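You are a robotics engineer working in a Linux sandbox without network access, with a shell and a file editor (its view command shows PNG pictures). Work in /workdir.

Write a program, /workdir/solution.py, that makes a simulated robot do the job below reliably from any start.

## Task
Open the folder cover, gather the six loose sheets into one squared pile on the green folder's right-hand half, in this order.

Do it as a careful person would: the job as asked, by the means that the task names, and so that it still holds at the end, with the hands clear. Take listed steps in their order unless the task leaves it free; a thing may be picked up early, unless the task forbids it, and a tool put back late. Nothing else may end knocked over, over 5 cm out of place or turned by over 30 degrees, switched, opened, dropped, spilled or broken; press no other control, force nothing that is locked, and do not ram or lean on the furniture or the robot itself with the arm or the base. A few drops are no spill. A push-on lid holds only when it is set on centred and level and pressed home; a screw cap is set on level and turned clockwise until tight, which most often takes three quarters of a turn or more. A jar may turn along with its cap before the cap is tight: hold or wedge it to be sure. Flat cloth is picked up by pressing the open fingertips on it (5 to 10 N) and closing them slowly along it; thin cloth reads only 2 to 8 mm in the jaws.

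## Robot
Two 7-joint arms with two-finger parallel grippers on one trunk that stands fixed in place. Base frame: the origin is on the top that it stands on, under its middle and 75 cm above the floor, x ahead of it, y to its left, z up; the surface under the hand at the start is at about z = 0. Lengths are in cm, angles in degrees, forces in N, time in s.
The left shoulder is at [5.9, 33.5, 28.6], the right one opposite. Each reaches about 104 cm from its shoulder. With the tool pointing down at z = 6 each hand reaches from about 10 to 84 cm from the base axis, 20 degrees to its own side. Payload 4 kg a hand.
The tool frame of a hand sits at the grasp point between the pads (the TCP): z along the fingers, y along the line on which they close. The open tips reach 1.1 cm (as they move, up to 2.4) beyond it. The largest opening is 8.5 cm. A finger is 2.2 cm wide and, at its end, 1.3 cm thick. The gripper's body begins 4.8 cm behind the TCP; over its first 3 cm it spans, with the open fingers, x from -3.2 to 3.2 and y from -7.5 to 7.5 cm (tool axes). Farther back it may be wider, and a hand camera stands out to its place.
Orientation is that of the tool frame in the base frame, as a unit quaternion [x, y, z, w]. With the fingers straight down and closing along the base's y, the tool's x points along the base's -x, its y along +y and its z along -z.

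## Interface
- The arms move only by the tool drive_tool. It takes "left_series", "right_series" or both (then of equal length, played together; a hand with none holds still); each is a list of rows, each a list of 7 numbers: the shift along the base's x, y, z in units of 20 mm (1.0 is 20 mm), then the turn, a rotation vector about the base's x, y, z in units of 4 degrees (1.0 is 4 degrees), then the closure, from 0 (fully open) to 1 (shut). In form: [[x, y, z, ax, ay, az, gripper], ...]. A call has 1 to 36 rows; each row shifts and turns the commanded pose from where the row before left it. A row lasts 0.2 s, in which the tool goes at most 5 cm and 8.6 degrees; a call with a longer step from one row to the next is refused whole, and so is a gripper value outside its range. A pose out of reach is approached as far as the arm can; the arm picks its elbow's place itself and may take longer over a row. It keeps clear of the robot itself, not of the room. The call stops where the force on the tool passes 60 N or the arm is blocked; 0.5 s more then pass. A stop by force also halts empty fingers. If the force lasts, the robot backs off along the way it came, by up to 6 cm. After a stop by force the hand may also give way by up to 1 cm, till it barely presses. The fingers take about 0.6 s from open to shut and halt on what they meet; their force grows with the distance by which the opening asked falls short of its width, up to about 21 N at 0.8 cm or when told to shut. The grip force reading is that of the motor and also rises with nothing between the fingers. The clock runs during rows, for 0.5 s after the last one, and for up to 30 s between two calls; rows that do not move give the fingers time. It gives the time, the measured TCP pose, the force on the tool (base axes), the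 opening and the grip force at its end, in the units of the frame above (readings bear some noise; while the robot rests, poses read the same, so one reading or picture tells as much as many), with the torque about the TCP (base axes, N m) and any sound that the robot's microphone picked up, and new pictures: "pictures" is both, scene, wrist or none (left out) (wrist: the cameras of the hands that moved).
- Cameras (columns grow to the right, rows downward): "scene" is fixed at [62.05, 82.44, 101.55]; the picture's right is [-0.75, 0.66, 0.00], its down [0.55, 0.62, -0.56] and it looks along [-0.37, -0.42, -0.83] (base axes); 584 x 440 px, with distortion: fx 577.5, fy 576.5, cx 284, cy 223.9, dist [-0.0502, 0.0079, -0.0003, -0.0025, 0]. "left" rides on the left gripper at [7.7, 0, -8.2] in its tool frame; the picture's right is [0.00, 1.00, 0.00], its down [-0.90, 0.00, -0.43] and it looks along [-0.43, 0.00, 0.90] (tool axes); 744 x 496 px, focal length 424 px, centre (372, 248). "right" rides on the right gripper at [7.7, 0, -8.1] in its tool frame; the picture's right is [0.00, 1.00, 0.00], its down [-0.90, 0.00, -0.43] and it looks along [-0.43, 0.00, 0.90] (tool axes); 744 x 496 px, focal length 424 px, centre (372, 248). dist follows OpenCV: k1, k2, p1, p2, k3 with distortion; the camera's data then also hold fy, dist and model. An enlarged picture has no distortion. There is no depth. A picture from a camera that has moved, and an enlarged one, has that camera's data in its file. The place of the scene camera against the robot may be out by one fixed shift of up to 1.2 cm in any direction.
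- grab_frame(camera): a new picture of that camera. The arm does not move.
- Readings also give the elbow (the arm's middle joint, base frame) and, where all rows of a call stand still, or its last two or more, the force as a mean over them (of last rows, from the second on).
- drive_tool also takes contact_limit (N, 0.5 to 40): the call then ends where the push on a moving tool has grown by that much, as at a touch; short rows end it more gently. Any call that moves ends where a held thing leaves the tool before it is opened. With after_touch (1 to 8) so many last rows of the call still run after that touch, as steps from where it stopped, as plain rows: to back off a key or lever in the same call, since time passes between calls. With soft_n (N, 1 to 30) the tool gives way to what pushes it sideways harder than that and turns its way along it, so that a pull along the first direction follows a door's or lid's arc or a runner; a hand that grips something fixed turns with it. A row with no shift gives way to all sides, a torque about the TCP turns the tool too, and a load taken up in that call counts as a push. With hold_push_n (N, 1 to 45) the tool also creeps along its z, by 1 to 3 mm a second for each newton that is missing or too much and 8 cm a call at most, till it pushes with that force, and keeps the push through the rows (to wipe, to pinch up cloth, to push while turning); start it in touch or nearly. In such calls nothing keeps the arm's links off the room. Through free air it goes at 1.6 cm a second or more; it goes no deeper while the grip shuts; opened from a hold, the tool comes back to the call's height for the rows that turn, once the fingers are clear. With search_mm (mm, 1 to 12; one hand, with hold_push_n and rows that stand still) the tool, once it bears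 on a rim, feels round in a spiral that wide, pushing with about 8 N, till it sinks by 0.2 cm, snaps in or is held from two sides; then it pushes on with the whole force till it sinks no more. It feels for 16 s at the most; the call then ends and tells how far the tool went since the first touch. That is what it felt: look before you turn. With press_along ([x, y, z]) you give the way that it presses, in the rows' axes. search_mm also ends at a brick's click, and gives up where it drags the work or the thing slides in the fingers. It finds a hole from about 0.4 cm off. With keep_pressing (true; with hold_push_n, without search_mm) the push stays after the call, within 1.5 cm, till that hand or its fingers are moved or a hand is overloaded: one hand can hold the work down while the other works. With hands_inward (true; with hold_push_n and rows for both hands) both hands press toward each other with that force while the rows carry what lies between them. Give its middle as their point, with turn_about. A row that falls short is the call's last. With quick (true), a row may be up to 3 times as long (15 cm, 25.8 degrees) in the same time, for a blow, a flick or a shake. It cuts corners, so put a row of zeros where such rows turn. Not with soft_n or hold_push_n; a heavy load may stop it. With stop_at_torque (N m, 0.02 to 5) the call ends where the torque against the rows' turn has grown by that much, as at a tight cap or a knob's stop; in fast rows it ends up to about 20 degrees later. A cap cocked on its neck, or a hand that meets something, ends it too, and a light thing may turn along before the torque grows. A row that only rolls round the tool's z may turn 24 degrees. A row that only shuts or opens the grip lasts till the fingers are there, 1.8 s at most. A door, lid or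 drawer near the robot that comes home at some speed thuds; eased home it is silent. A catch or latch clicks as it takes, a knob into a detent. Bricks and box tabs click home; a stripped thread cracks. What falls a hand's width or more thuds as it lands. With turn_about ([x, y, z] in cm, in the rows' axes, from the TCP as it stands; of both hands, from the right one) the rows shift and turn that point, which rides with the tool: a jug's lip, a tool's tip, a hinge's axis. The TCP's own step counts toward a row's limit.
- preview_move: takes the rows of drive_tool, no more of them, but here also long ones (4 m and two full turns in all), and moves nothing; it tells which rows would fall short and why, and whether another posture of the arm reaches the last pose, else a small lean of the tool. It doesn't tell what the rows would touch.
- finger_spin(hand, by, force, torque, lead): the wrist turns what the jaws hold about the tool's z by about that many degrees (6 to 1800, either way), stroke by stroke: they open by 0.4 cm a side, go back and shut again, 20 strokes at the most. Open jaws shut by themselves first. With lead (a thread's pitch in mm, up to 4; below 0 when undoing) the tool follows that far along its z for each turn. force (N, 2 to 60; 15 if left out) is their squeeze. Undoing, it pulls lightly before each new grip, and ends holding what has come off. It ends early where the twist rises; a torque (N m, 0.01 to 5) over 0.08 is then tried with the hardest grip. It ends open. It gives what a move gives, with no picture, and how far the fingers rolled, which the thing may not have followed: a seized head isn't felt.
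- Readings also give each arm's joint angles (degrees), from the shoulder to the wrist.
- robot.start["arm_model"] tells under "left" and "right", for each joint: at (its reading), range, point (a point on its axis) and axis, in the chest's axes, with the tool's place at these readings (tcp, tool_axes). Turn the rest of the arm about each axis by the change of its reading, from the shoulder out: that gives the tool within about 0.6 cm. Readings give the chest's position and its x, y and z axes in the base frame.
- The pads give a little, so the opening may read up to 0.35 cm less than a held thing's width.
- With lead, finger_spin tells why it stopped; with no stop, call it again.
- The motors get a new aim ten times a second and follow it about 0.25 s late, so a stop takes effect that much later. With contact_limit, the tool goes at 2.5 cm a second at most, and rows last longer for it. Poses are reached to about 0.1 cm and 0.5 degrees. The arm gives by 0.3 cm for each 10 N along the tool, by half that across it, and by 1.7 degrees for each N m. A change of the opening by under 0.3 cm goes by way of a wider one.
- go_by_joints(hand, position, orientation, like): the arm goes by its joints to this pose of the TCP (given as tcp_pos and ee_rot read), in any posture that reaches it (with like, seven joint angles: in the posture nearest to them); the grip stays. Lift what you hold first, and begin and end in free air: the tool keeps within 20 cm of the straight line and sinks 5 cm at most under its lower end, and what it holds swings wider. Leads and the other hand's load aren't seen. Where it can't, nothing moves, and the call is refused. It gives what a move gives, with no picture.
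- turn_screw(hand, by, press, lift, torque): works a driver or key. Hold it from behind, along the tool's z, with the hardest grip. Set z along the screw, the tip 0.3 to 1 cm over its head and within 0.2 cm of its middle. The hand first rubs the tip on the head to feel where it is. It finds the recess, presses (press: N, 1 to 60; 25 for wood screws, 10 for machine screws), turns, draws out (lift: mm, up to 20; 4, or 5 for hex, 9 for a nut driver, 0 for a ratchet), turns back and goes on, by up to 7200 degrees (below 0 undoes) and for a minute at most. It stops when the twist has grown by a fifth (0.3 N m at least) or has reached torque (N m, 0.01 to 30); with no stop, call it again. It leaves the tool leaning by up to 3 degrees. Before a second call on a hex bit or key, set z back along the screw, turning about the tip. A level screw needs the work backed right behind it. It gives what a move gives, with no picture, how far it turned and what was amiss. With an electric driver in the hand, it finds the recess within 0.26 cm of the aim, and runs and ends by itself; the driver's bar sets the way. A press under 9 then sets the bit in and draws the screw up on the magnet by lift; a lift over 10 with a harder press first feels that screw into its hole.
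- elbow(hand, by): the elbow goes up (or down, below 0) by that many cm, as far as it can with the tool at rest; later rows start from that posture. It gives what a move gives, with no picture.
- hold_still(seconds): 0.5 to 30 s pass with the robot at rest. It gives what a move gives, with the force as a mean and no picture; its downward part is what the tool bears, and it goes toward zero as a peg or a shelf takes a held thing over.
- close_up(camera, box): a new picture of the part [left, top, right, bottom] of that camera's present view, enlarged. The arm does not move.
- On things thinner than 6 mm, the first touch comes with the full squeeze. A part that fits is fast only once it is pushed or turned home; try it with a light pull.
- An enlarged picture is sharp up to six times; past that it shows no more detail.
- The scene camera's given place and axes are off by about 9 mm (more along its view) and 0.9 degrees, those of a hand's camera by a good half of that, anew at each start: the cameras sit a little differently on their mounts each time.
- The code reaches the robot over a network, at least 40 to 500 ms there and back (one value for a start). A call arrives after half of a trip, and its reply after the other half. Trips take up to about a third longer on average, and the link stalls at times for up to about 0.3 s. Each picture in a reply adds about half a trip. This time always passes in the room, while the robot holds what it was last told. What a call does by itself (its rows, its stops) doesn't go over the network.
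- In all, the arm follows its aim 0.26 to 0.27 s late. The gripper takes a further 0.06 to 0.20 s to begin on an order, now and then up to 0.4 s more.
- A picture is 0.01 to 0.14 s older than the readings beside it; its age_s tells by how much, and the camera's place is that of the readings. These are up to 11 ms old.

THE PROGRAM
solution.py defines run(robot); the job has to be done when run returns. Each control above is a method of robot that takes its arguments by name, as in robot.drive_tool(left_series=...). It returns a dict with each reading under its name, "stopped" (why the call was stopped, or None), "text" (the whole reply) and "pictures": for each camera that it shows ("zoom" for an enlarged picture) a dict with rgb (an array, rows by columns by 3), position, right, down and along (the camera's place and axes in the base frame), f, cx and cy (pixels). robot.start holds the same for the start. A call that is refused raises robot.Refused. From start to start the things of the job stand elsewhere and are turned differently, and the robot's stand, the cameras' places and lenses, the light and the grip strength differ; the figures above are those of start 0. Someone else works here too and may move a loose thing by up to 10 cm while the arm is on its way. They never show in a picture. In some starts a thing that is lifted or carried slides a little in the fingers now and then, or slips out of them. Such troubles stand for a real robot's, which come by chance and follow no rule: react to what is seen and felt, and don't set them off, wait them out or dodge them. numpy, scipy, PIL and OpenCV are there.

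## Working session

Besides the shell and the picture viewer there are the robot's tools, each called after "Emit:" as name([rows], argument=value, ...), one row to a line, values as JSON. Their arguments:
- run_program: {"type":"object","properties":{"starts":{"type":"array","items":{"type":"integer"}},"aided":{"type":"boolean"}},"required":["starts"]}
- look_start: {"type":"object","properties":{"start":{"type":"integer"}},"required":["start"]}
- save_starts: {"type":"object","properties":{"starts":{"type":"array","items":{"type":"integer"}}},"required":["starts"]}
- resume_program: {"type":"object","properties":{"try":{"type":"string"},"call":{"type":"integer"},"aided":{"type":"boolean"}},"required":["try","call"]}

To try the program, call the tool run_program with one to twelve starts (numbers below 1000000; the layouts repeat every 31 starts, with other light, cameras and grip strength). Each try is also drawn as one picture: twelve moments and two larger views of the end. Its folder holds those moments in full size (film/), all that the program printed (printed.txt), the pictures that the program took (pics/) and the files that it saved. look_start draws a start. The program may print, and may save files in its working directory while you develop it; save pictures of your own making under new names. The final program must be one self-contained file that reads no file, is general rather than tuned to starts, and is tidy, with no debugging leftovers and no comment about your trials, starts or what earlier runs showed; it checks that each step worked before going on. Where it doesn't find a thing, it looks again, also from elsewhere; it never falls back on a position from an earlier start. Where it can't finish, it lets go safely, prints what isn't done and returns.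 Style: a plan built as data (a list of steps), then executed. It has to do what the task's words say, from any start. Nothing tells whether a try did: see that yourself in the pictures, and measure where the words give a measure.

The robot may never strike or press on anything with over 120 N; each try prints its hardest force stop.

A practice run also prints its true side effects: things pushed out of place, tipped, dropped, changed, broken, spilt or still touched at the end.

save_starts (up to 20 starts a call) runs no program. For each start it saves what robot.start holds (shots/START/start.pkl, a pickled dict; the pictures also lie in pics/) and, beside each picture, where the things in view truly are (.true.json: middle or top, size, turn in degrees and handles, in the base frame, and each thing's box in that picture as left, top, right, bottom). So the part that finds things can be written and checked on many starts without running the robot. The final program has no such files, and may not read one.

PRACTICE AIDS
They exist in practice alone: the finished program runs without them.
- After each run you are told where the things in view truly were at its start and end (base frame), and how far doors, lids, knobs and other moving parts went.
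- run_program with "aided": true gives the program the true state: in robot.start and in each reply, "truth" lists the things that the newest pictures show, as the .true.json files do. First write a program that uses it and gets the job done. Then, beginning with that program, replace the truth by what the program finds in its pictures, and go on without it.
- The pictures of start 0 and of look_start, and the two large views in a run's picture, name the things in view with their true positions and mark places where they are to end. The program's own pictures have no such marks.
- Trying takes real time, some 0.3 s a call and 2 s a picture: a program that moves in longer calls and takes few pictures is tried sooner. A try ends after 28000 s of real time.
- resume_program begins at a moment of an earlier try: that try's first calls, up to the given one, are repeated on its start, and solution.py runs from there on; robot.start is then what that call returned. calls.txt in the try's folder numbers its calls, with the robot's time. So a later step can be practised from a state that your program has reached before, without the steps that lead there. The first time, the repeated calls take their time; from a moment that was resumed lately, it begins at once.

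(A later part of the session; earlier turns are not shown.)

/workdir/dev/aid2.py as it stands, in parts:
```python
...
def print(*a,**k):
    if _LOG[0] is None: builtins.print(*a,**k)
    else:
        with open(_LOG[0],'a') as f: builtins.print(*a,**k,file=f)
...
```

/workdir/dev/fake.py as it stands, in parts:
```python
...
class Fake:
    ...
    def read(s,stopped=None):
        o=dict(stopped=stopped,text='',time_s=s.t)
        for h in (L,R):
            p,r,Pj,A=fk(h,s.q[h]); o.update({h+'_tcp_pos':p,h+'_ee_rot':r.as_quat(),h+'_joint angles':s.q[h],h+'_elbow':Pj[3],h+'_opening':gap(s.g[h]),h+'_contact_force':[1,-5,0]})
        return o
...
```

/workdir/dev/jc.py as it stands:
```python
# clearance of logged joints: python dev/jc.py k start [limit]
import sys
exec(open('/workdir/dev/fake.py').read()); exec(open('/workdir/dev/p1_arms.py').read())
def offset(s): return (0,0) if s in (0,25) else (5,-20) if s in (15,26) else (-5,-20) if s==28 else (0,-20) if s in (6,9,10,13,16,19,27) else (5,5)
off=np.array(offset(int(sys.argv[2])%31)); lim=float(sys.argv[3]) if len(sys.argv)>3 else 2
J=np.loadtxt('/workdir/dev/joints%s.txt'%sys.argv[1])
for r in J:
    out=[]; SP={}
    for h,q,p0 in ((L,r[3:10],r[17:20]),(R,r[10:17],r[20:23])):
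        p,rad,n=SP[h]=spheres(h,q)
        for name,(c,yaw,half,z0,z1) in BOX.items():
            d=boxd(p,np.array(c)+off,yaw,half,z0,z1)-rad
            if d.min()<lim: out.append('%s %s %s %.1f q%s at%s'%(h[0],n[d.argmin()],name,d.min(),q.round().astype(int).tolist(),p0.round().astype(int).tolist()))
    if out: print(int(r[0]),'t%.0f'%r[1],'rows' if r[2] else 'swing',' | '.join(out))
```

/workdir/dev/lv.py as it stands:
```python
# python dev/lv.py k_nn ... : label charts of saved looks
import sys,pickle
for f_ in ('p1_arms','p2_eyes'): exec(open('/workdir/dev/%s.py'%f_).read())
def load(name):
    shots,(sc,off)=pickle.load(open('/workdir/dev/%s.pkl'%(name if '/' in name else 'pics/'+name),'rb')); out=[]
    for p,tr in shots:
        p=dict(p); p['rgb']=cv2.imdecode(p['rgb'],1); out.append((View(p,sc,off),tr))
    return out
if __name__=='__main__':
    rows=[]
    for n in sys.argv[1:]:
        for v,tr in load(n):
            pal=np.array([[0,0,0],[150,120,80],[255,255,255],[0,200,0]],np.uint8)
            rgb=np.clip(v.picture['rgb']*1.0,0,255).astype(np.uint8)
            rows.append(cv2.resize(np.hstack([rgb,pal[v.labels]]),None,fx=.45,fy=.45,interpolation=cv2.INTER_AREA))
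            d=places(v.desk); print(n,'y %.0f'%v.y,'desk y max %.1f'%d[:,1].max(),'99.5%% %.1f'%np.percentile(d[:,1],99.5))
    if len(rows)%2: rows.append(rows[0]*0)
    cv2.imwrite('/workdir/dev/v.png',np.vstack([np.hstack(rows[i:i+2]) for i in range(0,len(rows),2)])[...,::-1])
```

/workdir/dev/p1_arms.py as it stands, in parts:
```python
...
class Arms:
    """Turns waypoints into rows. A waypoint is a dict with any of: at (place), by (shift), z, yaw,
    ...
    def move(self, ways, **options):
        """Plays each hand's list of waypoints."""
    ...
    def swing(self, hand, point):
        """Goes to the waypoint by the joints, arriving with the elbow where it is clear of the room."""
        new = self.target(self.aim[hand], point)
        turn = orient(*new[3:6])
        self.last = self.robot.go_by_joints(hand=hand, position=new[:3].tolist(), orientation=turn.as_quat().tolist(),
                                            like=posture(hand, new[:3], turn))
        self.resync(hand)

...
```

Emit:
run_program(starts=[25,1,6,28,2], aided=true)

```text
start 25: the program ran to its end; ended at 624 s after 215 calls; force stops 0; side effects: none; picture: runs/029_start25/film.png
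truly, at the start (base frame, cm): folder cover middle [22.5, 59.9, 0.4], turned to -0.3 degrees (shut 0.0, open 180.0); sheet of paper middle [42.8, 31.5, 0.0]; sheet of paper middle [46.6, 16.7, 0.0]; sheet of paper middle [47.9, -4.7, 0.0]; sheet of paper middle [48.2, 5.4, 0.1]; sheet of paper middle [38.0, 23.5, 0.1]; sheet of paper middle [37.9, 2.8, 0.1]; green folder middle [22.5, 59.3, 0.3], turned -91.0 degrees; right monitor screen middle [42.0, -24.8, 25.2], turned to 1.6 degrees (shut 0.0, open 12.0); right monitor tilt joint middle [41.8, -27.7, 26.2], turned to 0.0 degrees (shut -5.0, open 22.0); right monitor height slide middle [43.0, -29.6, 26.2], slid to 4.67 (shut 0.0, open 10.0)
truly, at the end (base frame, cm): folder cover middle [27.4, 67.6, 0.2], turned to 179.1 degrees (shut 0.0, open 180.0); sheet of paper middle [34.0, 9.4, 0.1]; sheet of paper middle [32.3, 7.2, 0.1]; sheet of paper middle [33.0, 12.4, 0.1]; sheet of paper middle [29.8, 13.0, 0.2]; sheet of paper middle [29.5, 9.5, 0.2]; green folder middle [33.2, 44.4, 0.3], turned -76.0 degrees; right monitor power key middle [19.4, -19.3, 12.2], slid to -0.0 (shut 0.0, open 0.2); right monitor brighter key middle [22.0, -19.7, 12.0], slid to -0.0 (shut 0.0, open 0.2); right monitor dimmer key middle [24.1, -20.1, 11.9], slid to -0.0 (shut 0.0, open 0.2); right monitor screen middle [42.3, -23.8, 23.7], turned to -3.6 degrees (shut 0.0, open 12.0); right mouse cord middle [37.2, -25.2, 1.3]; right monitor tilt joint middle [42.0, -26.6, 25.0], turned to -4.9 degrees (shut -5.0, open 22.0); right monitor height slide middle [43.0, -28.6, 24.7], slid to 3.23 (shut 0.0, open 10.0); paper clip middle [46.1, -20.4, 1.2], turned 171.0 degrees; right monitor middle [43.4, -25.9, 17.3], turned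 171.0 degrees
truly, parts that move: folder cover turns from 0 (shut) to 180 (open) degrees: -0.3 at the start, -0.3 to -0.3 on the way, -0.3 at the end; right monitor screen turns from 0 (shut) to 12 (open) degrees: 1.6 at the start, 1.6 to 1.6 on the way, 1.6 at the end; right monitor tilt joint turns from -5 (shut) to 22 (open) degrees: 0 at the start, 0 to 0 on the way, 0 at the end; right monitor height slide slides from 0 (shut) to 100 (open) mm: 46.7 at the start, 32.3 to 46.7 on the way, 32.3 at the end; left monitor screen turns from 0 (shut) to 12 (open) degrees: 0 at the start, 0 to 0 on the way, 0 at the end; left monitor tilt joint turns from -5 (shut) to 22 (open) degrees: 1.7 at the start, 1.7 to 1.7 on the way, 1.7 at the end; left monitor brighter key slides from 0 (shut) to 2 (open) mm: -0 at the start, -0 to -0 on the way, -0 at the end; left monitor dimmer key slides from 0 (shut) to 2 (open) mm: -0 at the start, -0 to -0 on the way, -0 at the end
log 1

start 1: the program ran to its end; ended at 829 s after 297 calls; force stops 0; side effects: none; picture: runs/029_start1/film.png
truly, at the start (base frame, cm): folder cover middle [23.6, 63.9, 0.4], turned to -0.3 degrees (shut 0.0, open 180.0); sheet of paper middle [47.8, 36.5, 0.0]; sheet of paper middle [51.6, 21.7, 0.0]; sheet of paper middle [52.9, 0.3, 0.0]; sheet of paper middle [53.2, 10.4, 0.1]; sheet of paper middle [43.0, 28.5, 0.1]; sheet of paper middle [42.9, 7.8, 0.1]; green folder middle [23.1, 63.7, 0.3], turned -163.0 degrees; right monitor screen middle [47.0, -19.8, 25.2], turned to 1.6 degrees (shut 0.0, open 12.0); right monitor tilt joint middle [46.8, -22.7, 26.2], turned to 0.0 degrees (shut -5.0, open 22.0); right monitor dimmer key middle [29.7, -16.9, 11.8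], slid to -0.0 (shut 0.0, open 0.2); right monitor brighter key middle [27.5, -16.8, 11.7], slid to -0.0 (shut 0.0, open 0.2); right monitor height slide middle [48.0, -24.6, 26.2], slid to 4.67 (shut 0.0, open 10.0); right monitor middle [48.2, -21.9, 17.3], turned 177.0 degrees; paper clip middle [50.3, -16.2, 1.2], turned 177.0 degrees; right mouse cord middle [42.0, -21.4, 1.3]
truly, at the end (base frame, cm): folder cover middle [35.2, 50.9, 0.3], turned to 179.0 degrees (shut 0.0, open 180.0); sheet of paper middle [35.0, 27.2, 0.2]; sheet of paper middle [34.9, 27.3, 0.2]; sheet of paper middle [34.9, 27.3, 0.3]; sheet of paper middle [34.9, 27.3, 0.3]; sheet of paper middle [35.0, 27.3, 0.3]; green folder middle [35.1, 26.9, 0.3], turned -90.0 degrees; right monitor power key middle [24.9, -16.7, 11.6], slid to -0.0 (shut 0.0, open 0.2); right monitor brighter key middle [27.5, -16.8, 11.7], slid to -0.0 (shut 0.0, open 0.2); right monitor dimmer key middle [29.7, -16.9, 11.8], slid to -0.0 (shut 0.0, open 0.2); right mouse cord middle [42.0, -21.4, 1.3]; right monitor screen middle [47.0, -19.8, 25.2], turned to 1.6 degrees (shut 0.0, open 12.0); right monitor tilt joint middle [46.8, -22.7, 26.2], turned to 0.0 degrees (shut -5.0, open 22.0); right monitor height slide middle [48.0, -24.6, 26.2], slid to 4.67 (shut 0.0, open 10.0); right monitor middle [48.2, -21.9, 17.3], turned 177.0 degrees; paper clip middle [50.3, -16.2, 1.2], turned 177.0 degrees
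truly, parts that move: folder cover turns from 0 (shut) to 180 (open) degrees: -0.3 at the start, -0.3 to -0.3 on the way, -0.3 at the end; right monitor screen turns from 0 (shut) to 12 (open) degrees: 1.6 at the start, 1.6 to 1.6 on the way, 1.6 at the end; right monitor tilt joint turns from -5 (shut) to 22 (open) degrees: 0 at the start, 0 to 0 on the way, 0 at the end; right monitor dimmer key slides from 0 (shut) to 2 (open) mm: -0 at the start, -0 to -0 on the way, -0 at the end; right monitor brighter key slides from 0 (shut) to 2 (open) mm: -0 at the start, -0 to -0 on the way, -0 at the end; right monitor height slide slides from 0 (shut) to 100 (open) mm: 46.7 at the start, 46.7 to 46.7 on the way, 46.7 at the end; left monitor screen turns from 0 (shut) to 12 (open) degrees: 0 at the start, 0 to 0 on the way, 0 at the end; left monitor tilt joint turns from -5 (shut) to 22 (open) degrees: 1.7 at the start, 1.7 to 1.7 on the way, 1.7 at the end
log 3

start 6: the program ran to its end; ended at 703 s after 222 calls; force stops 0; side effects: none; picture: runs/029_start6/film.png
truly, at the start (base frame, cm): folder cover middle [32.6, 37.4, 0.4], turned to -0.3 degrees (shut 0.0, open 180.0); sheet of paper middle [42.8, 11.5, 0.0]; sheet of paper middle [46.6, -3.3, 0.0]; sheet of paper middle [47.9, -24.7, 0.0]; sheet of paper middle [48.2, -14.6, 0.1]; sheet of paper middle [38.0, 3.5, 0.1]; sheet of paper middle [37.9, -17.2, 0.1]; green folder middle [32.1, 37.8, 0.3], turned 149.0 degrees; left monitor screen middle [63.5, 45.4, 25.3], turned to 0.0 degrees (shut 0.0, open 12.0); left monitor power key middle [62.6, 22.7, 12.5], slid to -0.0 (shut 0.0, open 0.2); left monitor tilt joint middle [66.5, 45.6, 26.2], turned to 1.7 degrees (shut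 -5.0, open 22.0); left monitor brighter key middle [62.4, 25.3, 12.5], slid to -0.0 (shut 0.0, open 0.2); left monitor dimmer key middle [62.3, 27.5, 12.5], slid to -0.0 (shut 0.0, open 0.2); left monitor height slide middle [69.2, 46.1, 26.3], slid to 4.82 (shut 0.0, open 10.0); left key middle [70.1, -0.7, 4.1], slid to -0.0 (shut 0.0, open 0.3); right ctrl key middle [70.1, 1.9, 4.1], slid to -0.0 (shut 0.0, open 0.3)
truly, at the end (base frame, cm): folder cover middle [36.1, 17.5, 0.3], turned to 179.0 degrees (shut 0.0, open 180.0); sheet of paper middle [36.9, 4.0, 0.0]; sheet of paper middle [44.0, 4.5, 0.1]; sheet of paper middle [45.9, 0.8, 0.1]; sheet of paper middle [45.0, 5.9, 0.1]; sheet of paper middle [32.0, 1.1, 0.1]; sheet of paper middle [36.9, -1.2, 0.2]; green folder middle [34.0, 41.3, 0.3], turned 95.0 degrees; left monitor power key middle [62.6, 22.7, 12.5], slid to -0.0 (shut 0.0, open 0.2); left monitor brighter key middle [62.4, 25.3, 12.5], slid to -0.0 (shut 0.0, open 0.2); left monitor dimmer key middle [62.3, 27.5, 12.5], slid to -0.0 (shut 0.0, open 0.2)
truly, parts that move: folder cover turns from 0 (shut) to 180 (open) degrees: -0.3 at the start, -0.3 to -0.3 on the way, -0.3 at the end; left monitor screen turns from 0 (shut) to 12 (open) degrees: 0 at the start, 0 to 0 on the way, 0 at the end; left monitor power key slides from 0 (shut) to 2 (open) mm: -0 at the start, -0 to -0 on the way, -0 at the end; left monitor tilt joint turns from -5 (shut) to 22 (open) degrees: 1.7 at the start, 1.7 to 1.7 on the way, 1.7 at the end; left monitor brighter key slides from 0 (shut) to 2 (open) mm: -0 at the start, -0 to -0 on the way, -0 at the end; left monitor dimmer key slides from 0 (shut) to 2 (open) mm: -0 at the start, -0 to -0 on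 the way, -0 at the end; left monitor height slide slides from 0 (shut) to 100 (open) mm: 48.2 at the start, 48.1 to 48.2 on the way, 48.1 at the end; left key slides from 0 (shut) to 3 (open) mm: -0 at the start, -0 to -0 on the way, -0 at the end
log 0

start 28: the program ran to its end; ended at 863 s after 297 calls; force stops 0; side effects: none; picture: runs/029_start28/film.png
truly, at the start (base frame, cm): folder cover middle [31.1, 37.6, 0.4], turned to -0.3 degrees (shut 0.0, open 180.0); sheet of paper middle [37.8, 11.5, 0.0]; sheet of paper middle [41.6, -3.3, 0.0]; sheet of paper middle [42.9, -24.7, 0.0]; sheet of paper middle [43.2, -14.6, 0.1]; sheet of paper middle [33.0, 3.5, 0.1]; sheet of paper middle [32.9, -17.2, 0.1]; green folder middle [31.1, 38.2, 0.3], turned 96.0 degrees; left monitor screen middle [58.5, 45.4, 25.3], turned to 0.0 degrees (shut 0.0, open 12.0); left monitor tilt joint middle [61.5, 45.6, 26.2], turned to 1.7 degrees (shut -5.0, open 22.0); left monitor height slide middle [64.2, 46.1, 26.3], slid to 4.82 (shut 0.0, open 10.0); left monitor power key middle [57.6, 22.7, 12.5], slid to -0.0 (shut 0.0, open 0.2); left monitor brighter key middle [57.4, 25.3, 12.5], slid to -0.0 (shut 0.0, open 0.2); left monitor dimmer key middle [57.3, 27.5, 12.5], slid to -0.0 (shut 0.0, open 0.2); left monitor middle [62.3, 46.0, 17.3], turned -87.0 degrees; sym key middle [65.1, 6.6, 4.1], slid to -0.0 (shut 0.0, open 0.3)
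truly, at the end (base frame, cm): folder cover middle [38.8, 60.9, 0.1], turned to 180.0 degrees (shut 0.0, open 180.0); sheet of paper middle [33.3, 7.5, 0.0]; sheet of paper middle [38.4, 5.6, 0.1]; sheet of paper middle [41.5, 2.2, 0.1]; sheet of paper middle [40.7, 7.3, 0.1]; sheet of paper middle [27.8, 6.0, 0.1]; sheet of paper middle [30.4, 3.3, 0.2]; green folder middle [31.7, 38.1, 0.3], turned -107.0 degrees; left monitor power key middle [57.6, 22.7, 12.5], slid to -0.0 (shut 0.0, open 0.2); left monitor brighter key middle [57.4, 25.3, 12.5], slid to -0.0 (shut 0.0, open 0.2); left monitor dimmer key middle [57.3, 27.5, 12.5], slid to -0.0 (shut 0.0, open 0.2)
truly, parts that move: folder cover turns from 0 (shut) to 180 (open) degrees: -0.3 at the start, -0.3 to -0.3 on the way, -0.3 at the end; left monitor screen turns from 0 (shut) to 12 (open) degrees: 0 at the start, 0 to 0 on the way, 0 at the end; left monitor tilt joint turns from -5 (shut) to 22 (open) degrees: 1.7 at the start, 1.7 to 1.7 on the way, 1.7 at the end; left monitor height slide slides from 0 (shut) to 100 (open) mm: 48.2 at the start, 48 to 48.2 on the way, 48 at the end; left monitor power key slides from 0 (shut) to 2 (open) mm: -0 at the start, -0 to -0 on the way, -0 at the end; left monitor brighter key slides from 0 (shut) to 2 (open) mm: -0 at the start, -0 to -0 on the way, -0 at the end; left monitor dimmer key slides from 0 (shut) to 2 (open) mm: -0 at the start, -0 to -0 on the way, -0 at the end; sym key slides from 0 (shut) to 3 (open) mm: -0 at the start, -0 to -0 on the way, -0 at the end
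log 4

start 2: the program ran to its end; ended at 419 s after 139 calls; force stops 0; side effects: none; picture: runs/029_start2/film.png
truly, at the start (base frame, cm): folder cover middle [28.9, 64.9, 0.4], turned to -0.3 degrees (shut 0.0, open 180.0); sheet of paper middle [47.8, 36.5, 0.0]; sheet of paper middle [51.6, 21.7, 0.0]; sheet of paper middle [52.9, 0.3, 0.0]; sheet of paper middle [53.2, 10.4, 0.1]; sheet of paper middle [43.0, 28.5, 0.1]; sheet of paper middle [42.9, 7.8, 0.1]; green folder middle [28.4, 65.2, 0.3], turned 147.0 degrees; right monitor screen middle [47.0, -19.8, 25.2], turned to 1.6 degrees (shut 0.0, open 12.0); right monitor dimmer key middle [29.7, -16.9, 11.8], slid to -0.0 (shut 0.0, open 0.2); right monitor brighter key middle [27.5, -16.8, 11.7], slid to -0.0 (shut 0.0, open 0.2); right monitor middle [48.2, -21.9, 17.3], turned 177.0 degrees; left monitor screen middle [68.5, 70.4, 25.3], turned to 0.0 degrees (shut 0.0, open 12.0); left monitor dimmer key middle [67.3, 52.5, 12.5], slid to -0.0 (shut 0.0, open 0.2); left monitor brighter key middle [67.4, 50.3, 12.5], slid to -0.0 (shut 0.0, open 0.2); left monitor power key middle [67.6, 47.7, 12.5], slid to -0.0 (shut 0.0, open 0.2)
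truly, at the end (base frame, cm): folder cover middle [28.9, 64.9, 0.4], turned to -0.3 degrees (shut 0.0, open 180.0); sheet of paper middle [39.9, 25.0, 0.0]; sheet of paper middle [44.3, 20.2, 0.1]; sheet of paper middle [44.0, 10.7, 0.1]; sheet of paper middle [45.7, 16.7, 0.1]; sheet of paper middle [33.5, 20.9, 0.1]; sheet of paper middle [34.7, 16.5, 0.2]; green folder middle [28.4, 65.2, 0.3], turned 147.0 degrees; left monitor screen middle [68.5, 70.4, 25.3], turned to 0.0 degrees (shut 0.0, open 12.0); left monitor tilt joint middle [71.5, 70.6, 26.2], turned to 1.7 degrees (shut -5.0, open 22.0); left monitor height slide middle [74.2, 71.2, 26.3], slid to 4.82 (shut 0.0, open 10.0); right mouse cord middle [42.0, -21.4, 1.3]; right monitor screen middle [47.0, -19.8, 25.2], turned to 1.6 degrees (shut 0.0, open 12.0); right monitor middle [48.2, -21.9, 17.3], turned 177.0 degrees; mouse cord plug middle [47.8, -23.8, 1.5], turned -4.0 degrees
truly, parts that move: folder cover turns from 0 (shut) to 180 (open) degrees: -0.3 at the start, -0.3 to -0.3 on the way, -0.3 at the end; right monitor screen turns from 0 (shut) to 12 (open) degrees: 1.6 at the start, 1.6 to 1.6 on the way, 1.6 at the end; right monitor dimmer key slides from 0 (shut) to 2 (open) mm: -0 at the start, -0 to -0 on the way, -0 at the end; right monitor brighter key slides from 0 (shut) to 2 (open) mm: -0 at the start, -0 to -0 on the way, -0 at the end; left monitor screen turns from 0 (shut) to 12 (open) degrees: 0 at the start, 0 to 0 on the way, 0 at the end; left monitor dimmer key slides from 0 (shut) to 2 (open) mm: -0 at the start, -0 to -0 on the way, -0 at the end; left monitor brighter key slides from 0 (shut) to 2 (open) mm: -0 at the start, -0 to -0 on the way, -0 at the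 end; left monitor power key slides from 0 (shut) to 2 (open) mm: -0 at the start, -0 to -0 on the way, -0 at the end
log 2
```

```bash
cd /workdir; cut -c1-175 dev/log1.txt | head -60; python dev/jc.py 1 25 2.5 | head -24 | cut -c1-150
```

```text
start tcp [17.02, 66.22, 42.04]
  look 0 call 11 t32 F(22.7 59.7 a-1.0 shut) P(47.1 -3.3 a-7.9 o36.96) x23.0..63.6 y-16.4..43.8
      true F(22.5 59.3 a-1.0 c-0.3) P(43.6 12.5 a3.6) spread(10.30 36.20 a18.9) z0.2 n6 MON ([42.0, -24.8, 25.2], 1.6) ([63.6, 65.4, 25.3], 0.0)
Step: draw the farthest sheets in
  look 1 call 22 t58 F(22.5 59.6 a-1.0 shut) P(41.4 36.1 a3.8 o31.70) x18.2..59.2 y-5.5..48.1
      true F(22.5 59.3 a-1.0 c-0.3) P(40.0 20.7 a-0.9) spread(10.57 30.50 a12.4) z0.2 n6
Step: push the sheets out of the way
  look 2 call 37 t104 F(22.7 59.6 a-1.0 shut) P(42.0 7.3 a-8.2 o15.24) x18.5..59.1 y-5.7..31.6
      true F(22.5 59.3 a-1.0 c-0.3) P(40.1 13.9 a-0.0) spread(10.40 14.00 a12.2) z0.3 n6 MON ([42.4, -23.9, 24.1], 1.7) ([63.6, 65.4, 25.3], 0.0)
Step: clear a place for the folder
    STOP call 45 drive_tool stopped in row 2 (left hand): the held thing left the tool; the commanded pose is now the measured one
    REFUSED drive_tool row 1 steps farther than a row can; nothing moved
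Trouble: row 1 steps farther than a row can; nothing moved
  look 3 call 52 t156 F(22.6 59.8 a-1.1 shut) P(41.5 13.1 a-0.4 o10.82) x15.8..57.8 y-2.4..24.5
      true F(22.5 59.3 a-1.0 c-0.3) P(38.2 11.3 a0.5) spread(11.82 5.70 a4.5) z0.3 n6 MON ([42.4, -23.8, 23.9], 1.8) ([63.6, 65.4, 25.3], 0.0)
Step: turn the folder between the hands
  look 4 call 65 t186 F(33.5 44.8 a16.4 shut) P(41.8 9.0 a-1.2 o11.14) x15.6..57.8 y-2.4..24.5
      true F(33.3 44.5 a17.0 c-0.3) P(38.2 11.3 a0.5) spread(11.82 5.70 a4.5) z0.3 n6
Step: open the cover
  look 5 call 90 t254 F(33.6 46.0 a13.0 open) P(41.7 8.7 a-1.1 o11.14) x15.6..57.6 y-2.6..24.4 ov0.0 rel(-0.51 -38.10 a-14.2)
      true F(33.6 45.6 a14.0 c179.8) P(38.2 11.3 a0.5) spread(11.82 5.70 a4.5) z0.3 n6 rel(-3.80 -34.35 a-13.5) MON ([42.3, -23.8, 23.7], -3.6) ([63.6, 65.4, 25.3], 0.0)
Step: draw the sheets away from the things behind them
  look 6 call 103 t290 F(33.7 46.1 a13.0 open) P(36.3 8.9 a-1.4 o6.54) x14.8..52.2 y-2.5..24.6 ov0.0 rel(-5.77 -36.81 a-14.4)
      true F(33.6 45.6 a14.0 c179.8) P(34.3 11.4 a0.3) spread(7.22 5.75 a4.1) z0.4 n6 rel(-7.59 -33.31 a-13.7)
Step: push the ends of the sheets together
    STOP call 111 drive_tool stopped in row 3 (left hand): the held thing left the tool; the commanded pose is now the measured one
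  look 7 call 118 t329 F(33.7 45.8 a13.1 open) P(33.8 9.7 a-3.5 o5.06) x15.2..49.6 y-2.2..26.0 ov0.0 rel(-8.13 -35.20 a-16.6)
      true F(33.6 45.6 a14.0 c179.8) P(32.2 12.2 a-1.3) spread(4.45 5.85 a3.5) z0.4 n6 rel(-9.43 -32.08 a-15.3)
Did not work: turn the sheets straight
Step: take the sheets off the folder to begin anew
  look 8 call 134 t376 F(33.5 45.0 a13.6 open) P(30.5 13.0 a-2.9 o5.23) x14.8..49.1 y-3.5..24.9 ov0.0 rel(-10.48 -30.35 a-16.5)
      true F(33.3 44.6 a14.0 c179.2) P(31.8 10.9 a-1.4) spread(4.50 5.83 a3.5) z0.4 n6 rel(-9.56 -32.33 a-15.4)
Step: take the sheets off the folder to begin anew
  look 9 call 150 t426 F(33.4 44.8 a13.6 open) P(30.4 12.8 a-2.9 o5.16) x14.6..49.0 y-3.7..24.6 ov0.0 rel(-10.44 -30.41 a-16.6)
      true F(33.2 44.5 a14.0 c179.2) P(31.8 10.9 a-1.6) spread(4.50 5.82 a3.6) z0.4 n6 rel(-9.45 -32.32 a-15.6)
Step: take the sheets off the folder to begin anew
  look 10 call 166 t476 F(33.2 44.9 a13.7 open) P(30.9 12.9 a-3.1 o5.09) x15.0..49.4 y-3.5..24.9 ov0.0 rel(-9.80 -30.54 a-16.8)
      true F(33.1 44.6 a14.0 c179.2) P(32.0 10.9 a-1.5) spread(4.50 5.82 a3.7) z0.4 n6 rel(-9.23 -32.44 a-15.5)
Did not work: take the sheets off the folder to begin anew
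Step: take the sheets off the folder to begin anew
  look 11 call 182 t526 F(33.4 44.9 a13.8 open) P(33.2 8.5 a-3.8 o5.05) x14.8..49.0 y-3.5..24.9 ov0.0 rel(-8.86 -35.25 a-17.6)
      true F(33.2 44.5 a14.0 c179.2) P(31.8 10.8 a-1.6) spread(4.50 5.85 a3.7) z0.4 n6 rel(-9.45 -32.33 a-15.6)
Step: take the sheets off the folder to begin anew
  look 12 call 198 t575 F(33.2 44.8 a13.7 open) P(30.4 8.5 a-3.3 o5.06) x14.8..49.0 y-3.6..24.6 ov0.0 rel(-11.38 -34.56 a-17.1)
      true F(33.2 44.4 a14.0 c179.1) P(31.8 10.8 a-1.3) spread(4.45 5.83 a3.7) z0.4 n6 rel(-9.46 -32.24 a-15.3)
Step: take the sheets off the folder to begin anew
  look 13 call 214 t623 F(33.4 44.7 a13.7 open) P(30.5 12.7 a-2.9 o5.15) x14.8..49.0 y-3.7..24.5 ov0.0 rel(-10.38 -30.34 a-16.6)
      true F(33.2 44.4 a14.0 c179.1) P(31.8 10.8 a-1.3) spread(4.50 5.80 a3.6) z0.4 n6 rel(-9.50 -32.31 a-15.3)
Did not work: take the sheets off the folder to begin anew
Not done: take the sheets off the folder to begin anew; draw the farthest sheets in; push the sheets out of the way; slide the folder clear of the sheets; clear a place for th
1 t1 swing r upper rmon 2.4 q[46, 21, 0, 54, 0, 104, 134] at[38, 0, 45]
26 t74 rows r upper rmon 2.2 q[79, 56, 55, 104, -57, 53, 92] at[38, 1, 2]
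27 t76 rows r upper rmon 2.1 q[79, 56, 54, 104, -58, 53, 93] at[38, 1, 1]
28 t81 rows r upper rmon 2.1 q[79, 56, 54, 104, -58, 53, 93] at[38, 1, 1]
42 t124 rows r upper rmon 2.5 q[80, 64, 70, 113, -69, 62, 113] at[39, -8, 1]
76 t217 rows r upper rmon 1.7 q[77, 56, 18, 72, -44, 43, -22] at[26, 34, 5]
77 t218 rows r upper rmon 0.6 q[71, 52, 11, 79, -50, 36, -12] at[26, 34, 7]
78 t220 rows r upper rmon -0.5 q[67, 50, 5, 81, -55, 33, -5] at[25, 35, 11]
79 t224 rows r upper rmon -0.5 q[67, 50, 5, 81, -55, 33, -5] at[25, 35, 11]
80 t227 rows r upper rmon 1.3 q[74, 52, 10, 54, -49, 44, -27] at[21, 48, 24]
81 t230 rows r upper rmon 1.2 q[74, 52, 10, 55, -49, 44, -27] at[21, 48, 24]
82 t232 rows r upper rmon 1.8 q[77, 43, 24, 51, -27, 78, -41] at[26, 30, 28]
83 t238 rows r upper rmon 1.8 q[77, 44, 24, 51, -27, 78, -42] at[26, 30, 28]
84 t242 rows r upper rmon 1.8 q[77, 44, 24, 51, -27, 78, -42] at[26, 30, 28]
96 t273 rows r upper rmon 2.2 q[79, 44, 10, 104, -13, 33, -61] at[20, 11, 1]
109 t307 rows r upper rmon 2.4 q[80, 44, 2, 106, -7, 31, -72] at[14, 11, 1]
124 t348 rows r upper rmon 2.5 q[80, 48, 35, 90, -33, 52, 57] at[33, 12, 6]
125 t350 rows r upper rmon 2.3 q[79, 52, 34, 91, -36, 48, 59] at[32, 12, 2]
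126 t352 rows r upper rmon 2.1 q[79, 52, 33, 91, -36, 47, 60] at[32, 12, 1]
127 t357 rows r upper rmon 2.1 q[78, 51, 32, 94, -36, 45, 60] at[32, 11, 1]
140 t396 rows r upper rmon 2.5 q[80, 47, 35, 93, -33, 51, 57] at[32, 11, 6]
141 t398 rows r upper rmon 2.2 q[79, 51, 33, 94, -36, 47, 60] at[32, 11, 2]
142 t400 rows r upper rmon 2.1 q[79, 52, 32, 94, -36, 46, 60] at[32, 11, 1]
143 t406 rows r upper rmon 2.1 q[78, 51, 32, 94, -36, 45, 60] at[32, 11, 1]
```

```bash
cd /workdir && for k in 2 0 4; do echo == $k; cut -c1-150 dev/log$k.txt | head -36; done
```

```text
== 2
start tcp [33.01, 49.79, 38.79]
  look 0 call 11 t33 F(27.6 65.4 a-123.4 shut) P(50.9 1.7 a-7.4 o36.95) x26.8..67.5 y-11.2..48.8
      true F(28.4 65.2 a-123.0 c-0.3) P(48.6 17.5 a3.6) spread(10.30 36.20 a19.0) z0.2 n6 MON ([47.0, -19.8, 25.2], 1.6) ([68.5, 70.4, 25.3], 0.0)
Step: draw the farthest sheets in
  look 1 call 22 t57 F(27.6 65.4 a-123.4 shut) P(45.2 37.3 a7.7 o29.23) x19.0..62.6 y-1.7..50.4
      true F(28.4 65.2 a-123.0 c-0.3) P(43.6 24.3 a-2.3) spread(12.65 27.35 a19.0) z0.2 n6
Step: push the sheets out of the way
  look 2 call 35 t96 F(27.5 65.4 a-123.6 shut) P(44.6 25.6 a8.0 o17.63) x18.8..61.9 y-1.6..38.5
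      true F(28.4 65.2 a-123.0 c-0.3) P(42.5 18.6 a-0.8) spread(12.40 15.17 a18.9) z0.3 n6
Step: push the sheets out of the way
  look 3 call 48 t136 F(27.4 65.5 a-123.4 shut) P(44.0 25.1 a8.1 o17.34) x18.8..61.4 y-1.7..37.9
      true F(28.4 65.2 a-123.0 c-0.3) P(42.0 18.5 a-0.5) spread(11.90 14.75 a19.2) z0.3 n6
Step: push the sheets out of the way
  look 4 call 61 t177 F(27.2 65.4 a-123.5 shut) P(41.5 24.8 a9.5 o17.81) x18.9..61.1 y-1.9..38.1
      true F(28.4 65.2 a-123.0 c-0.3) P(41.6 18.5 a0.4) spread(11.32 14.73 a20.7) z0.3 n6
Did not work: push the sheets out of the way
Step: push the sheets out of the way
  look 5 call 74 t217 F(27.5 65.3 a-123.5 shut) P(40.3 24.8 a10.2 o17.82) x18.8..60.6 y-1.6..38.2
      true F(28.4 65.2 a-123.0 c-0.3) P(41.0 18.4 a1.0) spread(11.08 14.60 a22.9) z0.3 n6
Step: push the sheets out of the way
  look 6 call 87 t257 F(27.4 65.4 a-123.5 shut) P(42.6 11.9 a-10.1 o16.69) x18.0..60.1 y-1.5..38.1
      true F(28.4 65.2 a-123.0 c-0.3) P(40.6 18.3 a1.4) spread(11.58 14.45 a24.2) z0.3 n6
Step: push the sheets out of the way
  look 7 call 100 t298 F(27.5 65.3 a-123.5 shut) P(39.1 24.5 a10.6 o17.89) x18.0..60.1 y-1.6..38.1
      true F(28.4 65.2 a-123.0 c-0.3) P(40.5 18.4 a1.6) spread(11.80 14.40 a24.3) z0.3 n6
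Did not work: push the sheets out of the way
Step: push the sheets out of the way
  look 8 call 113 t338 F(27.5 65.4 a-123.4 shut) P(38.8 24.5 a10.8 o17.99) x17.8..60.0 y-1.6..38.2
      true F(28.4 65.2 a-123.0 c-0.3) P(40.4 18.4 a1.8) spread(11.98 14.43 a24.7) z0.3 n6
Step: push the sheets out of the way
  look 9 call 126 t378 F(27.4 65.3 a-123.5 shut) P(38.7 24.7 a10.6 o18.10) x17.6..60.0 y-1.6..38.4
      true F(28.4 65.2 a-123.0 c-0.3) P(40.4 18.4 a1.7) spread(11.98 14.50 a24.8) z0.3 n6
Step: push the sheets out of the way
  look 10 call 139 t419 F(27.4 65.3 a-123.4 shut) P(41.2 25.1 a10.8 o17.96) x17.5..59.9 y-1.5..38.2
      true F(28.4 65.2 a-123.0 c-0.3) P(40.4 18.3 a2.0) spread(12.15 14.33 a24.8) z0.3 n6
Did not work: push the sheets out of the way
== 0
start tcp [30.99, 33.98, 42.95]
  look 0 call 7 t26 F(32.4 38.0 a-121.2 shut) P(47.6 -23.6 a-7.5 o37.94) x22.9..64.1 y-36.5..24.5
      true F(32.1 37.8 a-121.0 c-0.3) P(43.6 -7.5 a3.6) spread(10.30 36.20 a18.9) z0.2 n6 MON None ([63.5, 45.4, 25.3], 0.0)
Step: draw the farthest sheets in
  look 1 call 19 t68 F(32.4 38.1 a-121.2 shut) P(42.3 -12.7 a-7.9 o27.63) x18.8..61.2 y-25.6..24.4
      true F(32.1 37.8 a-121.0 c-0.3) P(40.6 -1.6 a1.1) spread(11.57 25.32 a16.6) z0.2 n6
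Step: push the sheets out of the way
  look 2 call 32 t115 F(28.6 38.1 a-132.8 shut) P(42.2 -0.6 a-7.3 o14.89) x14.5..59.8 y-13.5..24.5
      true F(28.2 37.9 a-133.0 c-0.3) P(37.7 5.7 a2.9) spread(14.50 13.28 a23.5) z0.3 n6
Step: slide the folder clear of the sheets
  look 3 call 51 t163 F(28.5 50.6 a-133.1 shut) P(40.4 12.1 a9.6 o16.96) x14.6..59.9 y-13.5..24.5
      true F(28.2 50.4 a-133.0 c-0.3) P(37.8 5.7 a3.0) spread(14.50 13.28 a23.4) z0.3 n6
Step: clear a place for the folder
    STOP call 58 drive_tool stopped in row 4 (left hand): the held thing left the tool; the commanded pose is now the measured one
  look 4 call 66 t213 F(28.6 50.8 a-133.2 shut) P(41.0 7.9 a2.8 o14.25) x11.6..57.6 y-7.9..21.0
      true F(28.2 50.4 a-133.0 c-0.3) P(35.5 5.8 a5.5) spread(14.82 5.30 a17.5) z0.3 n6
Step: clear a place for the folder
    STOP call 73 drive_tool stopped in row 4 (left hand): the held thing left the tool; the commanded pose is now the measured one
  look 5 call 81 t263 F(28.6 50.7 a-133.2 shut) P(28.3 5.4 a10.5 o14.30) x11.6..57.8 y-7.9..21.0
      true F(28.2 50.4 a-133.0 c-0.3) P(35.5 5.7 a5.3) spread(14.93 5.30 a17.5) z0.3 n6
Step: clear a place for the folder
  look 6 call 95 t311 F(28.4 50.6 a-133.1 shut) P(27.7 7.3 a0.8 o14.89) x11.6..57.8 y-7.9..21.0
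      true F(28.2 50.4 a-133.0 c-0.3) P(35.5 5.8 a5.3) spread(14.93 5.30 a17.4) z0.3 n6
Did not work: clear a place for the folder
Step: clear a place for the folder
  look 7 call 109 t358 F(28.6 50.6 a-133.3 shut) P(31.4 6.8 a4.2 o10.70) x11.6..57.5 y-8.1..20.8
      true F(28.2 50.4 a-133.0 c-0.3) P(35.5 5.7 a5.2) spread(14.93 5.30 a17.8) z0.3 n6
Step: turn the folder between the hands
    STOP call 117 drive_tool stopped in row 2 (left hand): the held thing left the tool; the commanded pose is now the measured one
  look 8 call 125 t406 F(34.5 39.8 a9.7 shut) P(32.6 3.3 a-0.2 o9.96) x11.6..57.6 y-8.0..20.9
      true F(34.1 39.4 a10.0 c-0.3) P(35.5 5.7 a5.2) spread(14.93 5.30 a17.8) z0.3 n6
Step: open the cover
  look 9 call 150 t473 F(34.7 41.3 a-174.5 shut) P(40.9 3.1 a0.1 o14.42) x11.6..57.8 y-8.1..20.9
      true F(34.3 40.3 a6.0 c180.0) P(35.5 5.7 a5.2) spread(14.93 5.30 a17.8) z0.3 n6
Did not work: open the cover
Step: clear a place for the folder
== 4
start tcp [42.35, 46.38, 40.16]
  look 0 call 8 t44 F(30.5 37.7 a-174.9 shut) P(29.3 -12.3 a-88.3 o20.24) x17.2..57.9 y-36.9..23.6
      true F(31.1 38.2 a-174.0 c-0.3) P(38.6 -7.5 a3.6) spread(10.30 36.20 a18.9) z0.2 n6 MON None ([58.5, 45.4, 25.3], 0.0)
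Step: draw the farthest sheets in
  look 1 call 20 t85 F(30.6 37.9 a-174.8 shut) P(41.6 -13.3 a-7.8 o30.20) x17.4..58.1 y-26.4..27.0
      true F(31.1 38.2 a-174.0 c-0.3) P(38.6 0.1 a4.2) spread(10.50 29.00 a20.3) z0.2 n6
Step: push the sheets out of the way
  look 2 call 33 t132 F(30.6 37.9 a-174.9 shut) P(34.7 11.9 a9.0 o18.29) x15.1..58.2 y-14.4..25.1
      true F(31.1 38.2 a-174.0 c-0.3) P(37.8 5.7 a4.7) spread(12.32 14.65 a22.9) z0.3 n6
Step: push the sheets out of the way
  look 3 call 46 t177 F(30.5 37.9 a-175.0 shut) P(31.9 10.1 a17.8 o18.39) x14.8..58.2 y-13.1..25.3
      true F(31.1 38.2 a-174.0 c-0.3) P(37.7 6.4 a4.6) spread(12.57 13.47 a22.7) z0.3 n6
Step: slide the folder clear of the sheets
  look 4 call 63 t219 F(30.7 45.2 a-175.0 shut) P(41.9 -0.2 a-7.2 o15.12) x15.0..58.4 y-13.2..25.1
      true F(31.0 45.6 a-175.0 c-0.3) P(37.8 6.4 a4.6) spread(12.57 13.47 a22.7) z0.3 n6
Step: clear a place for the folder
    STOP call 71 drive_tool stopped in row 2 (left hand): the held thing left the tool; the commanded pose is now the measured one
    REFUSED drive_tool row 1 steps farther than a row can; nothing moved
Trouble: row 1 steps farther than a row can; nothing moved
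  look 5 call 78 t268 F(30.3 45.1 a-174.9 shut) P(40.2 7.3 a3.5 o13.27) x11.6..56.4 y-9.0..19.6
      true F(31.0 45.6 a-175.0 c-0.3) P(35.4 5.3 a6.4) spread(13.75 5.30 a18.2) z0.3 n6
Step: turn the folder between the hands
  look 6 call 92 t314 F(32.3 37.8 a23.2 shut) P(40.5 2.5 a-0.2 o13.83) x11.8..56.5 y-9.1..19.6
      true F(32.9 38.2 a24.0 c-0.3) P(35.4 5.3 a6.4) spread(13.75 5.30 a18.2) z0.3 n6
Step: turn the folder between the hands
  look 7 call 103 t340 F(33.5 39.1 a11.7 shut) P(28.1 6.6 a0.3 o13.40) x11.8..56.5 y-9.2..19.6
      true F(34.1 39.5 a12.0 c-0.3) P(35.4 5.3 a6.4) spread(13.75 5.30 a18.2) z0.3 n6
Step: open the cover
  look 8 call 128 t406 F(33.7 40.4 a-171.7 shut) P(39.1 7.2 a3.6 o12.00) x11.8..56.5 y-9.2..19.6
      true F(34.3 40.1 a9.0 c180.0) P(35.4 5.3 a6.4) spread(13.75 5.30 a18.2) z0.3 n6
Did not work: open the cover
Step: turn the folder between the hands
  look 9 call 142 t454 F(29.0 44.4 a150.4 shut) P(28.3 6.3 a0.4 o12.94) x12.0..56.2 y-9.1..19.4
      true F(28.8 43.9 a-29.0 c180.0) P(35.4 5.3 a6.4) spread(13.75 5.30 a18.2) z0.3 n6
Step: turn the folder between the hands
  look 10 call 155 t497 F(28.1 44.1 a148.6 shut) P(31.6 2.7 a-0.1 o9.39) x12.1..56.0 y-8.9..19.3
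```

```bash
cd /workdir && grep -v "^      true" dev/log3.txt | cut -c1-150 | sed -n 2,60p; grep "true" dev/log3.txt | tail -9 | cut -c1-150; echo; awk '$1>=22 && $1<=34 {printf "%d %.1f %d R:",$1,$2,$3; for(i=11;i<=17;i++) printf " %.0f",$i; printf " L:"; for(i=4;i<=10;i++) printf " %.0f",$i; printf " Lp %.0f %.0f %.0f Rp %.0f %.0f %.0f\n",$18,$19,$20,$21,$22,$23}' dev/joints1.txt; python dev/jc.py 4 28 3 | grep " l " | head -8| cut -c1-150;  python dev/jc.py 0 6 3 | grep " l " | head -5| cut -c1-150
```

```text
  look 0 call 11 t34 F(23.6 64.7 a-73.3 shut) P(47.1 36.1 a9.2 o37.47) x28.2..67.9 y-9.9..49.5
Step: draw the farthest sheets in
  look 1 call 22 t60 F(23.5 64.7 a-73.3 shut) P(46.5 40.3 a2.0 o29.45) x19.2..62.5 y0.5..52.0
Step: push the sheets out of the way
  look 2 call 35 t102 F(23.5 64.7 a-73.2 shut) P(34.7 24.9 a6.9 o15.92) x19.0..61.8 y0.6..38.9
Step: clear a place for the folder
    STOP call 42 drive_tool stopped in row 4 (left hand): the held thing left the tool; the commanded pose is now the measured one
  look 3 call 50 t155 F(23.3 64.8 a-73.2 shut) P(33.3 10.7 a0.7 o11.59) x17.1..59.6 y-0.4..26.0
Step: turn the folder between the hands
  look 4 call 65 t196 F(34.7 45.9 a12.3 shut) P(43.7 10.8 a-0.1 o11.72) x17.1..59.5 y-0.5..25.8
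Step: open the cover
  look 5 call 90 t266 F(34.9 47.6 a7.6 open) P(38.8 14.3 a-1.5 o6.97) x16.9..59.6 y-0.4..26.0 ov0.0 rel(-0.52 -33.44 a-9.1)
Step: draw the sheets away from the things behind them
  look 6 call 103 t302 F(34.9 47.6 a7.7 open) P(36.3 14.1 a-0.4 o8.60) x12.6..52.0 y-0.6..25.8 ov0.0 rel(-3.10 -33.37 a-8.2)
Step: draw the sheets away from the things behind them
  look 7 call 116 t340 F(34.9 47.5 a7.8 open) P(36.1 14.2 a-0.2 o8.35) x12.9..51.8 y-0.5..25.9 ov0.0 rel(-3.34 -33.19 a-7.9)
Step: draw the sheets away from the things behind them
  look 8 call 129 t379 F(34.8 47.6 a7.9 open) P(35.5 14.3 a0.4 o7.65) x13.0..51.2 y-0.6..25.8 ov0.0 rel(-3.88 -33.09 a-7.5)
Did not work: draw the sheets away from the things behind them
Step: turn the folder between the hands
    STOP call 135 drive_tool stopped in row 2 (left hand): the held thing left the tool; the commanded pose is now the measured one
  look 9 call 141 t407 F(32.9 45.3 a10.2 open) P(35.6 10.8 a0.3 o7.54) x13.0..51.2 y-0.5..25.6 ov0.0 rel(-3.48 -34.44 a-9.9)
Step: draw the sheets away from the things behind them
  look 10 call 154 t443 F(32.9 45.4 a10.3 open) P(36.1 10.7 a0.6 o4.87) x16.2..51.8 y-0.7..25.6 ov0.0 rel(-3.02 -34.68 a-9.6)
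Step: push the ends of the sheets together
    STOP call 162 drive_tool stopped in row 3 (left hand): the held thing left the tool; the commanded pose is now the measured one
    REFUSED drive_tool row 1 steps farther than a row can; nothing moved
Trouble: row 1 steps farther than a row can; nothing moved
  look 11 call 169 t483 F(32.9 45.3 a10.2 open) P(34.0 14.0 a0.8 o4.32) x15.2..49.6 y-1.0..25.5 ov0.0 rel(-4.48 -31.04 a-9.4)
Step: turn the sheets straight
    STOP call 177 drive_tool stopped in row 2 (left hand): the held thing left the tool; the commanded pose is now the measured one
  look 12 call 193 t558 F(32.8 45.3 a10.2 open) P(32.8 12.6 a-0.6 o5.83) x12.2..48.5 y2.0..23.6 ov0.0 rel(-5.79 -32.20 a-10.9)
Step: square the pile
    STOP call 201 drive_tool stopped in row 2 (right hand): the held thing left the tool; the commanded pose is now the measured one
    REFUSED drive_tool row 1 steps farther than a row can; nothing moved
Trouble: row 1 steps farther than a row can; nothing moved
  look 13 call 208 t600 F(33.0 45.3 a10.2 open) P(32.4 12.3 a0.4 o0.61) x17.2..47.4 y1.4..23.4 ov0.0 rel(-6.36 -32.34 a-9.8)
Step: square the pile
  look 14 call 241 t692 F(32.2 44.1 a10.3 open) P(31.9 11.0 a-0.6 o0.24) x17.0..46.9 y0.3..21.6 ov0.0 rel(-6.19 -32.51 a-10.8)
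Step: bring the pile over the folder's corner
  look 15 call 259 t732 F(32.2 44.0 a10.3 open) P(29.5 20.9 a-0.5 o0.30) x14.5..44.6 y10.0..31.6 ov2.2 rel(-6.80 -22.30 a-10.7)
Step: slip the folder under the pile
  look 16 call 278 t782 F(34.8 26.8 a-0.4 open) P(29.6 20.5 a-0.2 o0.30) x14.5..44.6 y10.0..31.4 ov16.4 rel(-5.13 -6.34 a0.3)
Step: slide the pile to the middle of the folder's right-hand half
  look 17 call 295 t828 F(34.5 26.7 a-0.4 open) P(34.6 26.9 a-0.4 o0.27) x19.6..49.4 y16.3..37.9 ov0.0 rel(0.04 0.14 a0.0)
Done: the cover is open and the squared pile lies on the folder's right-hand half.
      true F(32.7 44.3 a10.0 c179.0) P(33.5 11.7 a-0.1) spread(7.87 4.85 a6.1) z0.4 n6 rel(-4.86 -32.25 a-10.1)
      true F(32.7 44.3 a10.0 c179.0) P(34.4 11.7 a0.2) spread(5.17 4.75 a6.2) z0.4 n6 rel(-3.94 -32.37 a-9.8)
      true F(32.7 44.3 a10.0 c179.0) P(32.6 11.5 a0.5) spread(4.30 4.80 a4.9) z0.4 n6 rel(-5.79 -32.33 a-9.5)
      true F(32.7 44.3 a10.0 c179.0) P(30.4 11.7 a-0.8) spread(6.45 0.25 a1.2) z0.3 n6 rel(-7.91 -31.74 a-10.8)
      true F(32.7 44.3 a10.0 c179.0) P(32.1 11.6 a-0.0) spread(0.05 0.90 a0.4) z0.3 n6 rel(-6.30 -32.05 a-10.0)
      true F(32.7 44.3 a10.0 c179.0) P(32.2 11.1 a-0.7) spread(0.05 0.10 a0.8) z0.3 n6 rel(-6.22 -32.61 a-10.7)
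      true F(32.7 44.3 a10.0 c179.0) P(29.9 21.0 a-0.6) spread(0.10 0.05 a0.6) z0.4 n6 rel(-6.82 -22.48 a-10.6)
      true F(35.1 26.9 a0.0 c179.0) P(29.9 20.9 a-0.5) spread(0.10 0.05 a0.8) z0.5 n6 rel(-5.23 -5.97 a-0.5)
      true F(35.1 26.9 a0.0 c179.0) P(34.9 27.2 a-0.5) spread(0.05 0.05 a0.6) z0.5 n6 rel(-0.16 0.34 a-0.5)

23 61.6 1 R: 82 14 8 117 -2 50 -74 L: 11 29 40 124 -31 37 -39 Lp 39 44 9 Rp 14 0 18
24 70.6 0 R: 82 49 61 102 -49 60 87 L: 11 29 40 124 -31 37 -39 Lp 39 44 9 Rp 38 0 9
25 71.6 1 R: 81 52 58 103 -52 58 89 L: 7 33 36 125 -36 32 -35 Lp 39 44 6 Rp 38 1 6
26 74.0 1 R: 79 56 55 104 -57 53 92 L: 1 38 28 127 -43 25 -29 Lp 38 44 2 Rp 38 1 2
27 76.0 1 R: 79 56 54 104 -58 53 93 L: 0 39 26 127 -44 23 -28 Lp 39 44 1 Rp 38 1 1
28 81.2 1 R: 79 56 54 104 -58 53 93 L: 30 38 27 130 -49 22 -51 Lp 38 27 1 Rp 38 1 1
29 82.3 1 R: 82 48 60 102 -49 60 87 L: 42 28 43 127 -33 36 -65 Lp 38 27 9 Rp 38 0 9
30 91.4 0 R: 82 14 6 117 -2 49 -74 L: 42 28 43 127 -33 36 -65 Lp 38 27 9 Rp 14 -0 18
31 94.8 0 R: 82 14 6 117 -2 49 -74 L: 30 -0 8 82 6 84 -22 Lp 43 21 45 Rp 14 -0 18
32 96.2 1 R: 82 14 6 117 -2 49 -74 L: 30 -0 8 83 6 84 -22 Lp 43 21 45 Rp 14 -0 18
34 98.9 1 R: 82 14 6 117 -2 49 -74 L: 37 5 2 77 8 86 -34 Lp 43 13 45 Rp 14 -0 18
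```

```bash
cd /workdir && cp solution.py dev/wrap.py && cat > solution.py <<'EOF'
for _f in ('p1_arms','aid2'): exec(compile(open('/workdir/dev/%s.py'%_f).read(),_f,'exec'))
def run(robot):
    a=Arms(robot)
    def m(t):
        o=robot.grab_frame(camera='scene')
        print(t,'t%.1f'%o['time_s'],np.round(a.last['right_joint angles']),a.last['right_elbow'],[(x['name'],x['centre'],x.get('yaw')) for x in o['truth'] if x['name'] in('right monitor screen','right monitor')])
    m('start')
    a.swing(R,dict(at=[38,0.5,9],yaw=-90,lean=0,roll=0)); m('out'); print(a.last['text'][:300])
    a.move({R:[dict(z=2)]}); m('down')
    a.move({R:[dict(z=9)]}); m('up')
    a.swing(R,dict(at=[14,0,18],yaw=180)); m('back'); print(a.last['text'][:300])
EOF
python dev/lv.py 3_05 3_06 >/dev/null
```

```text
(no output)
```

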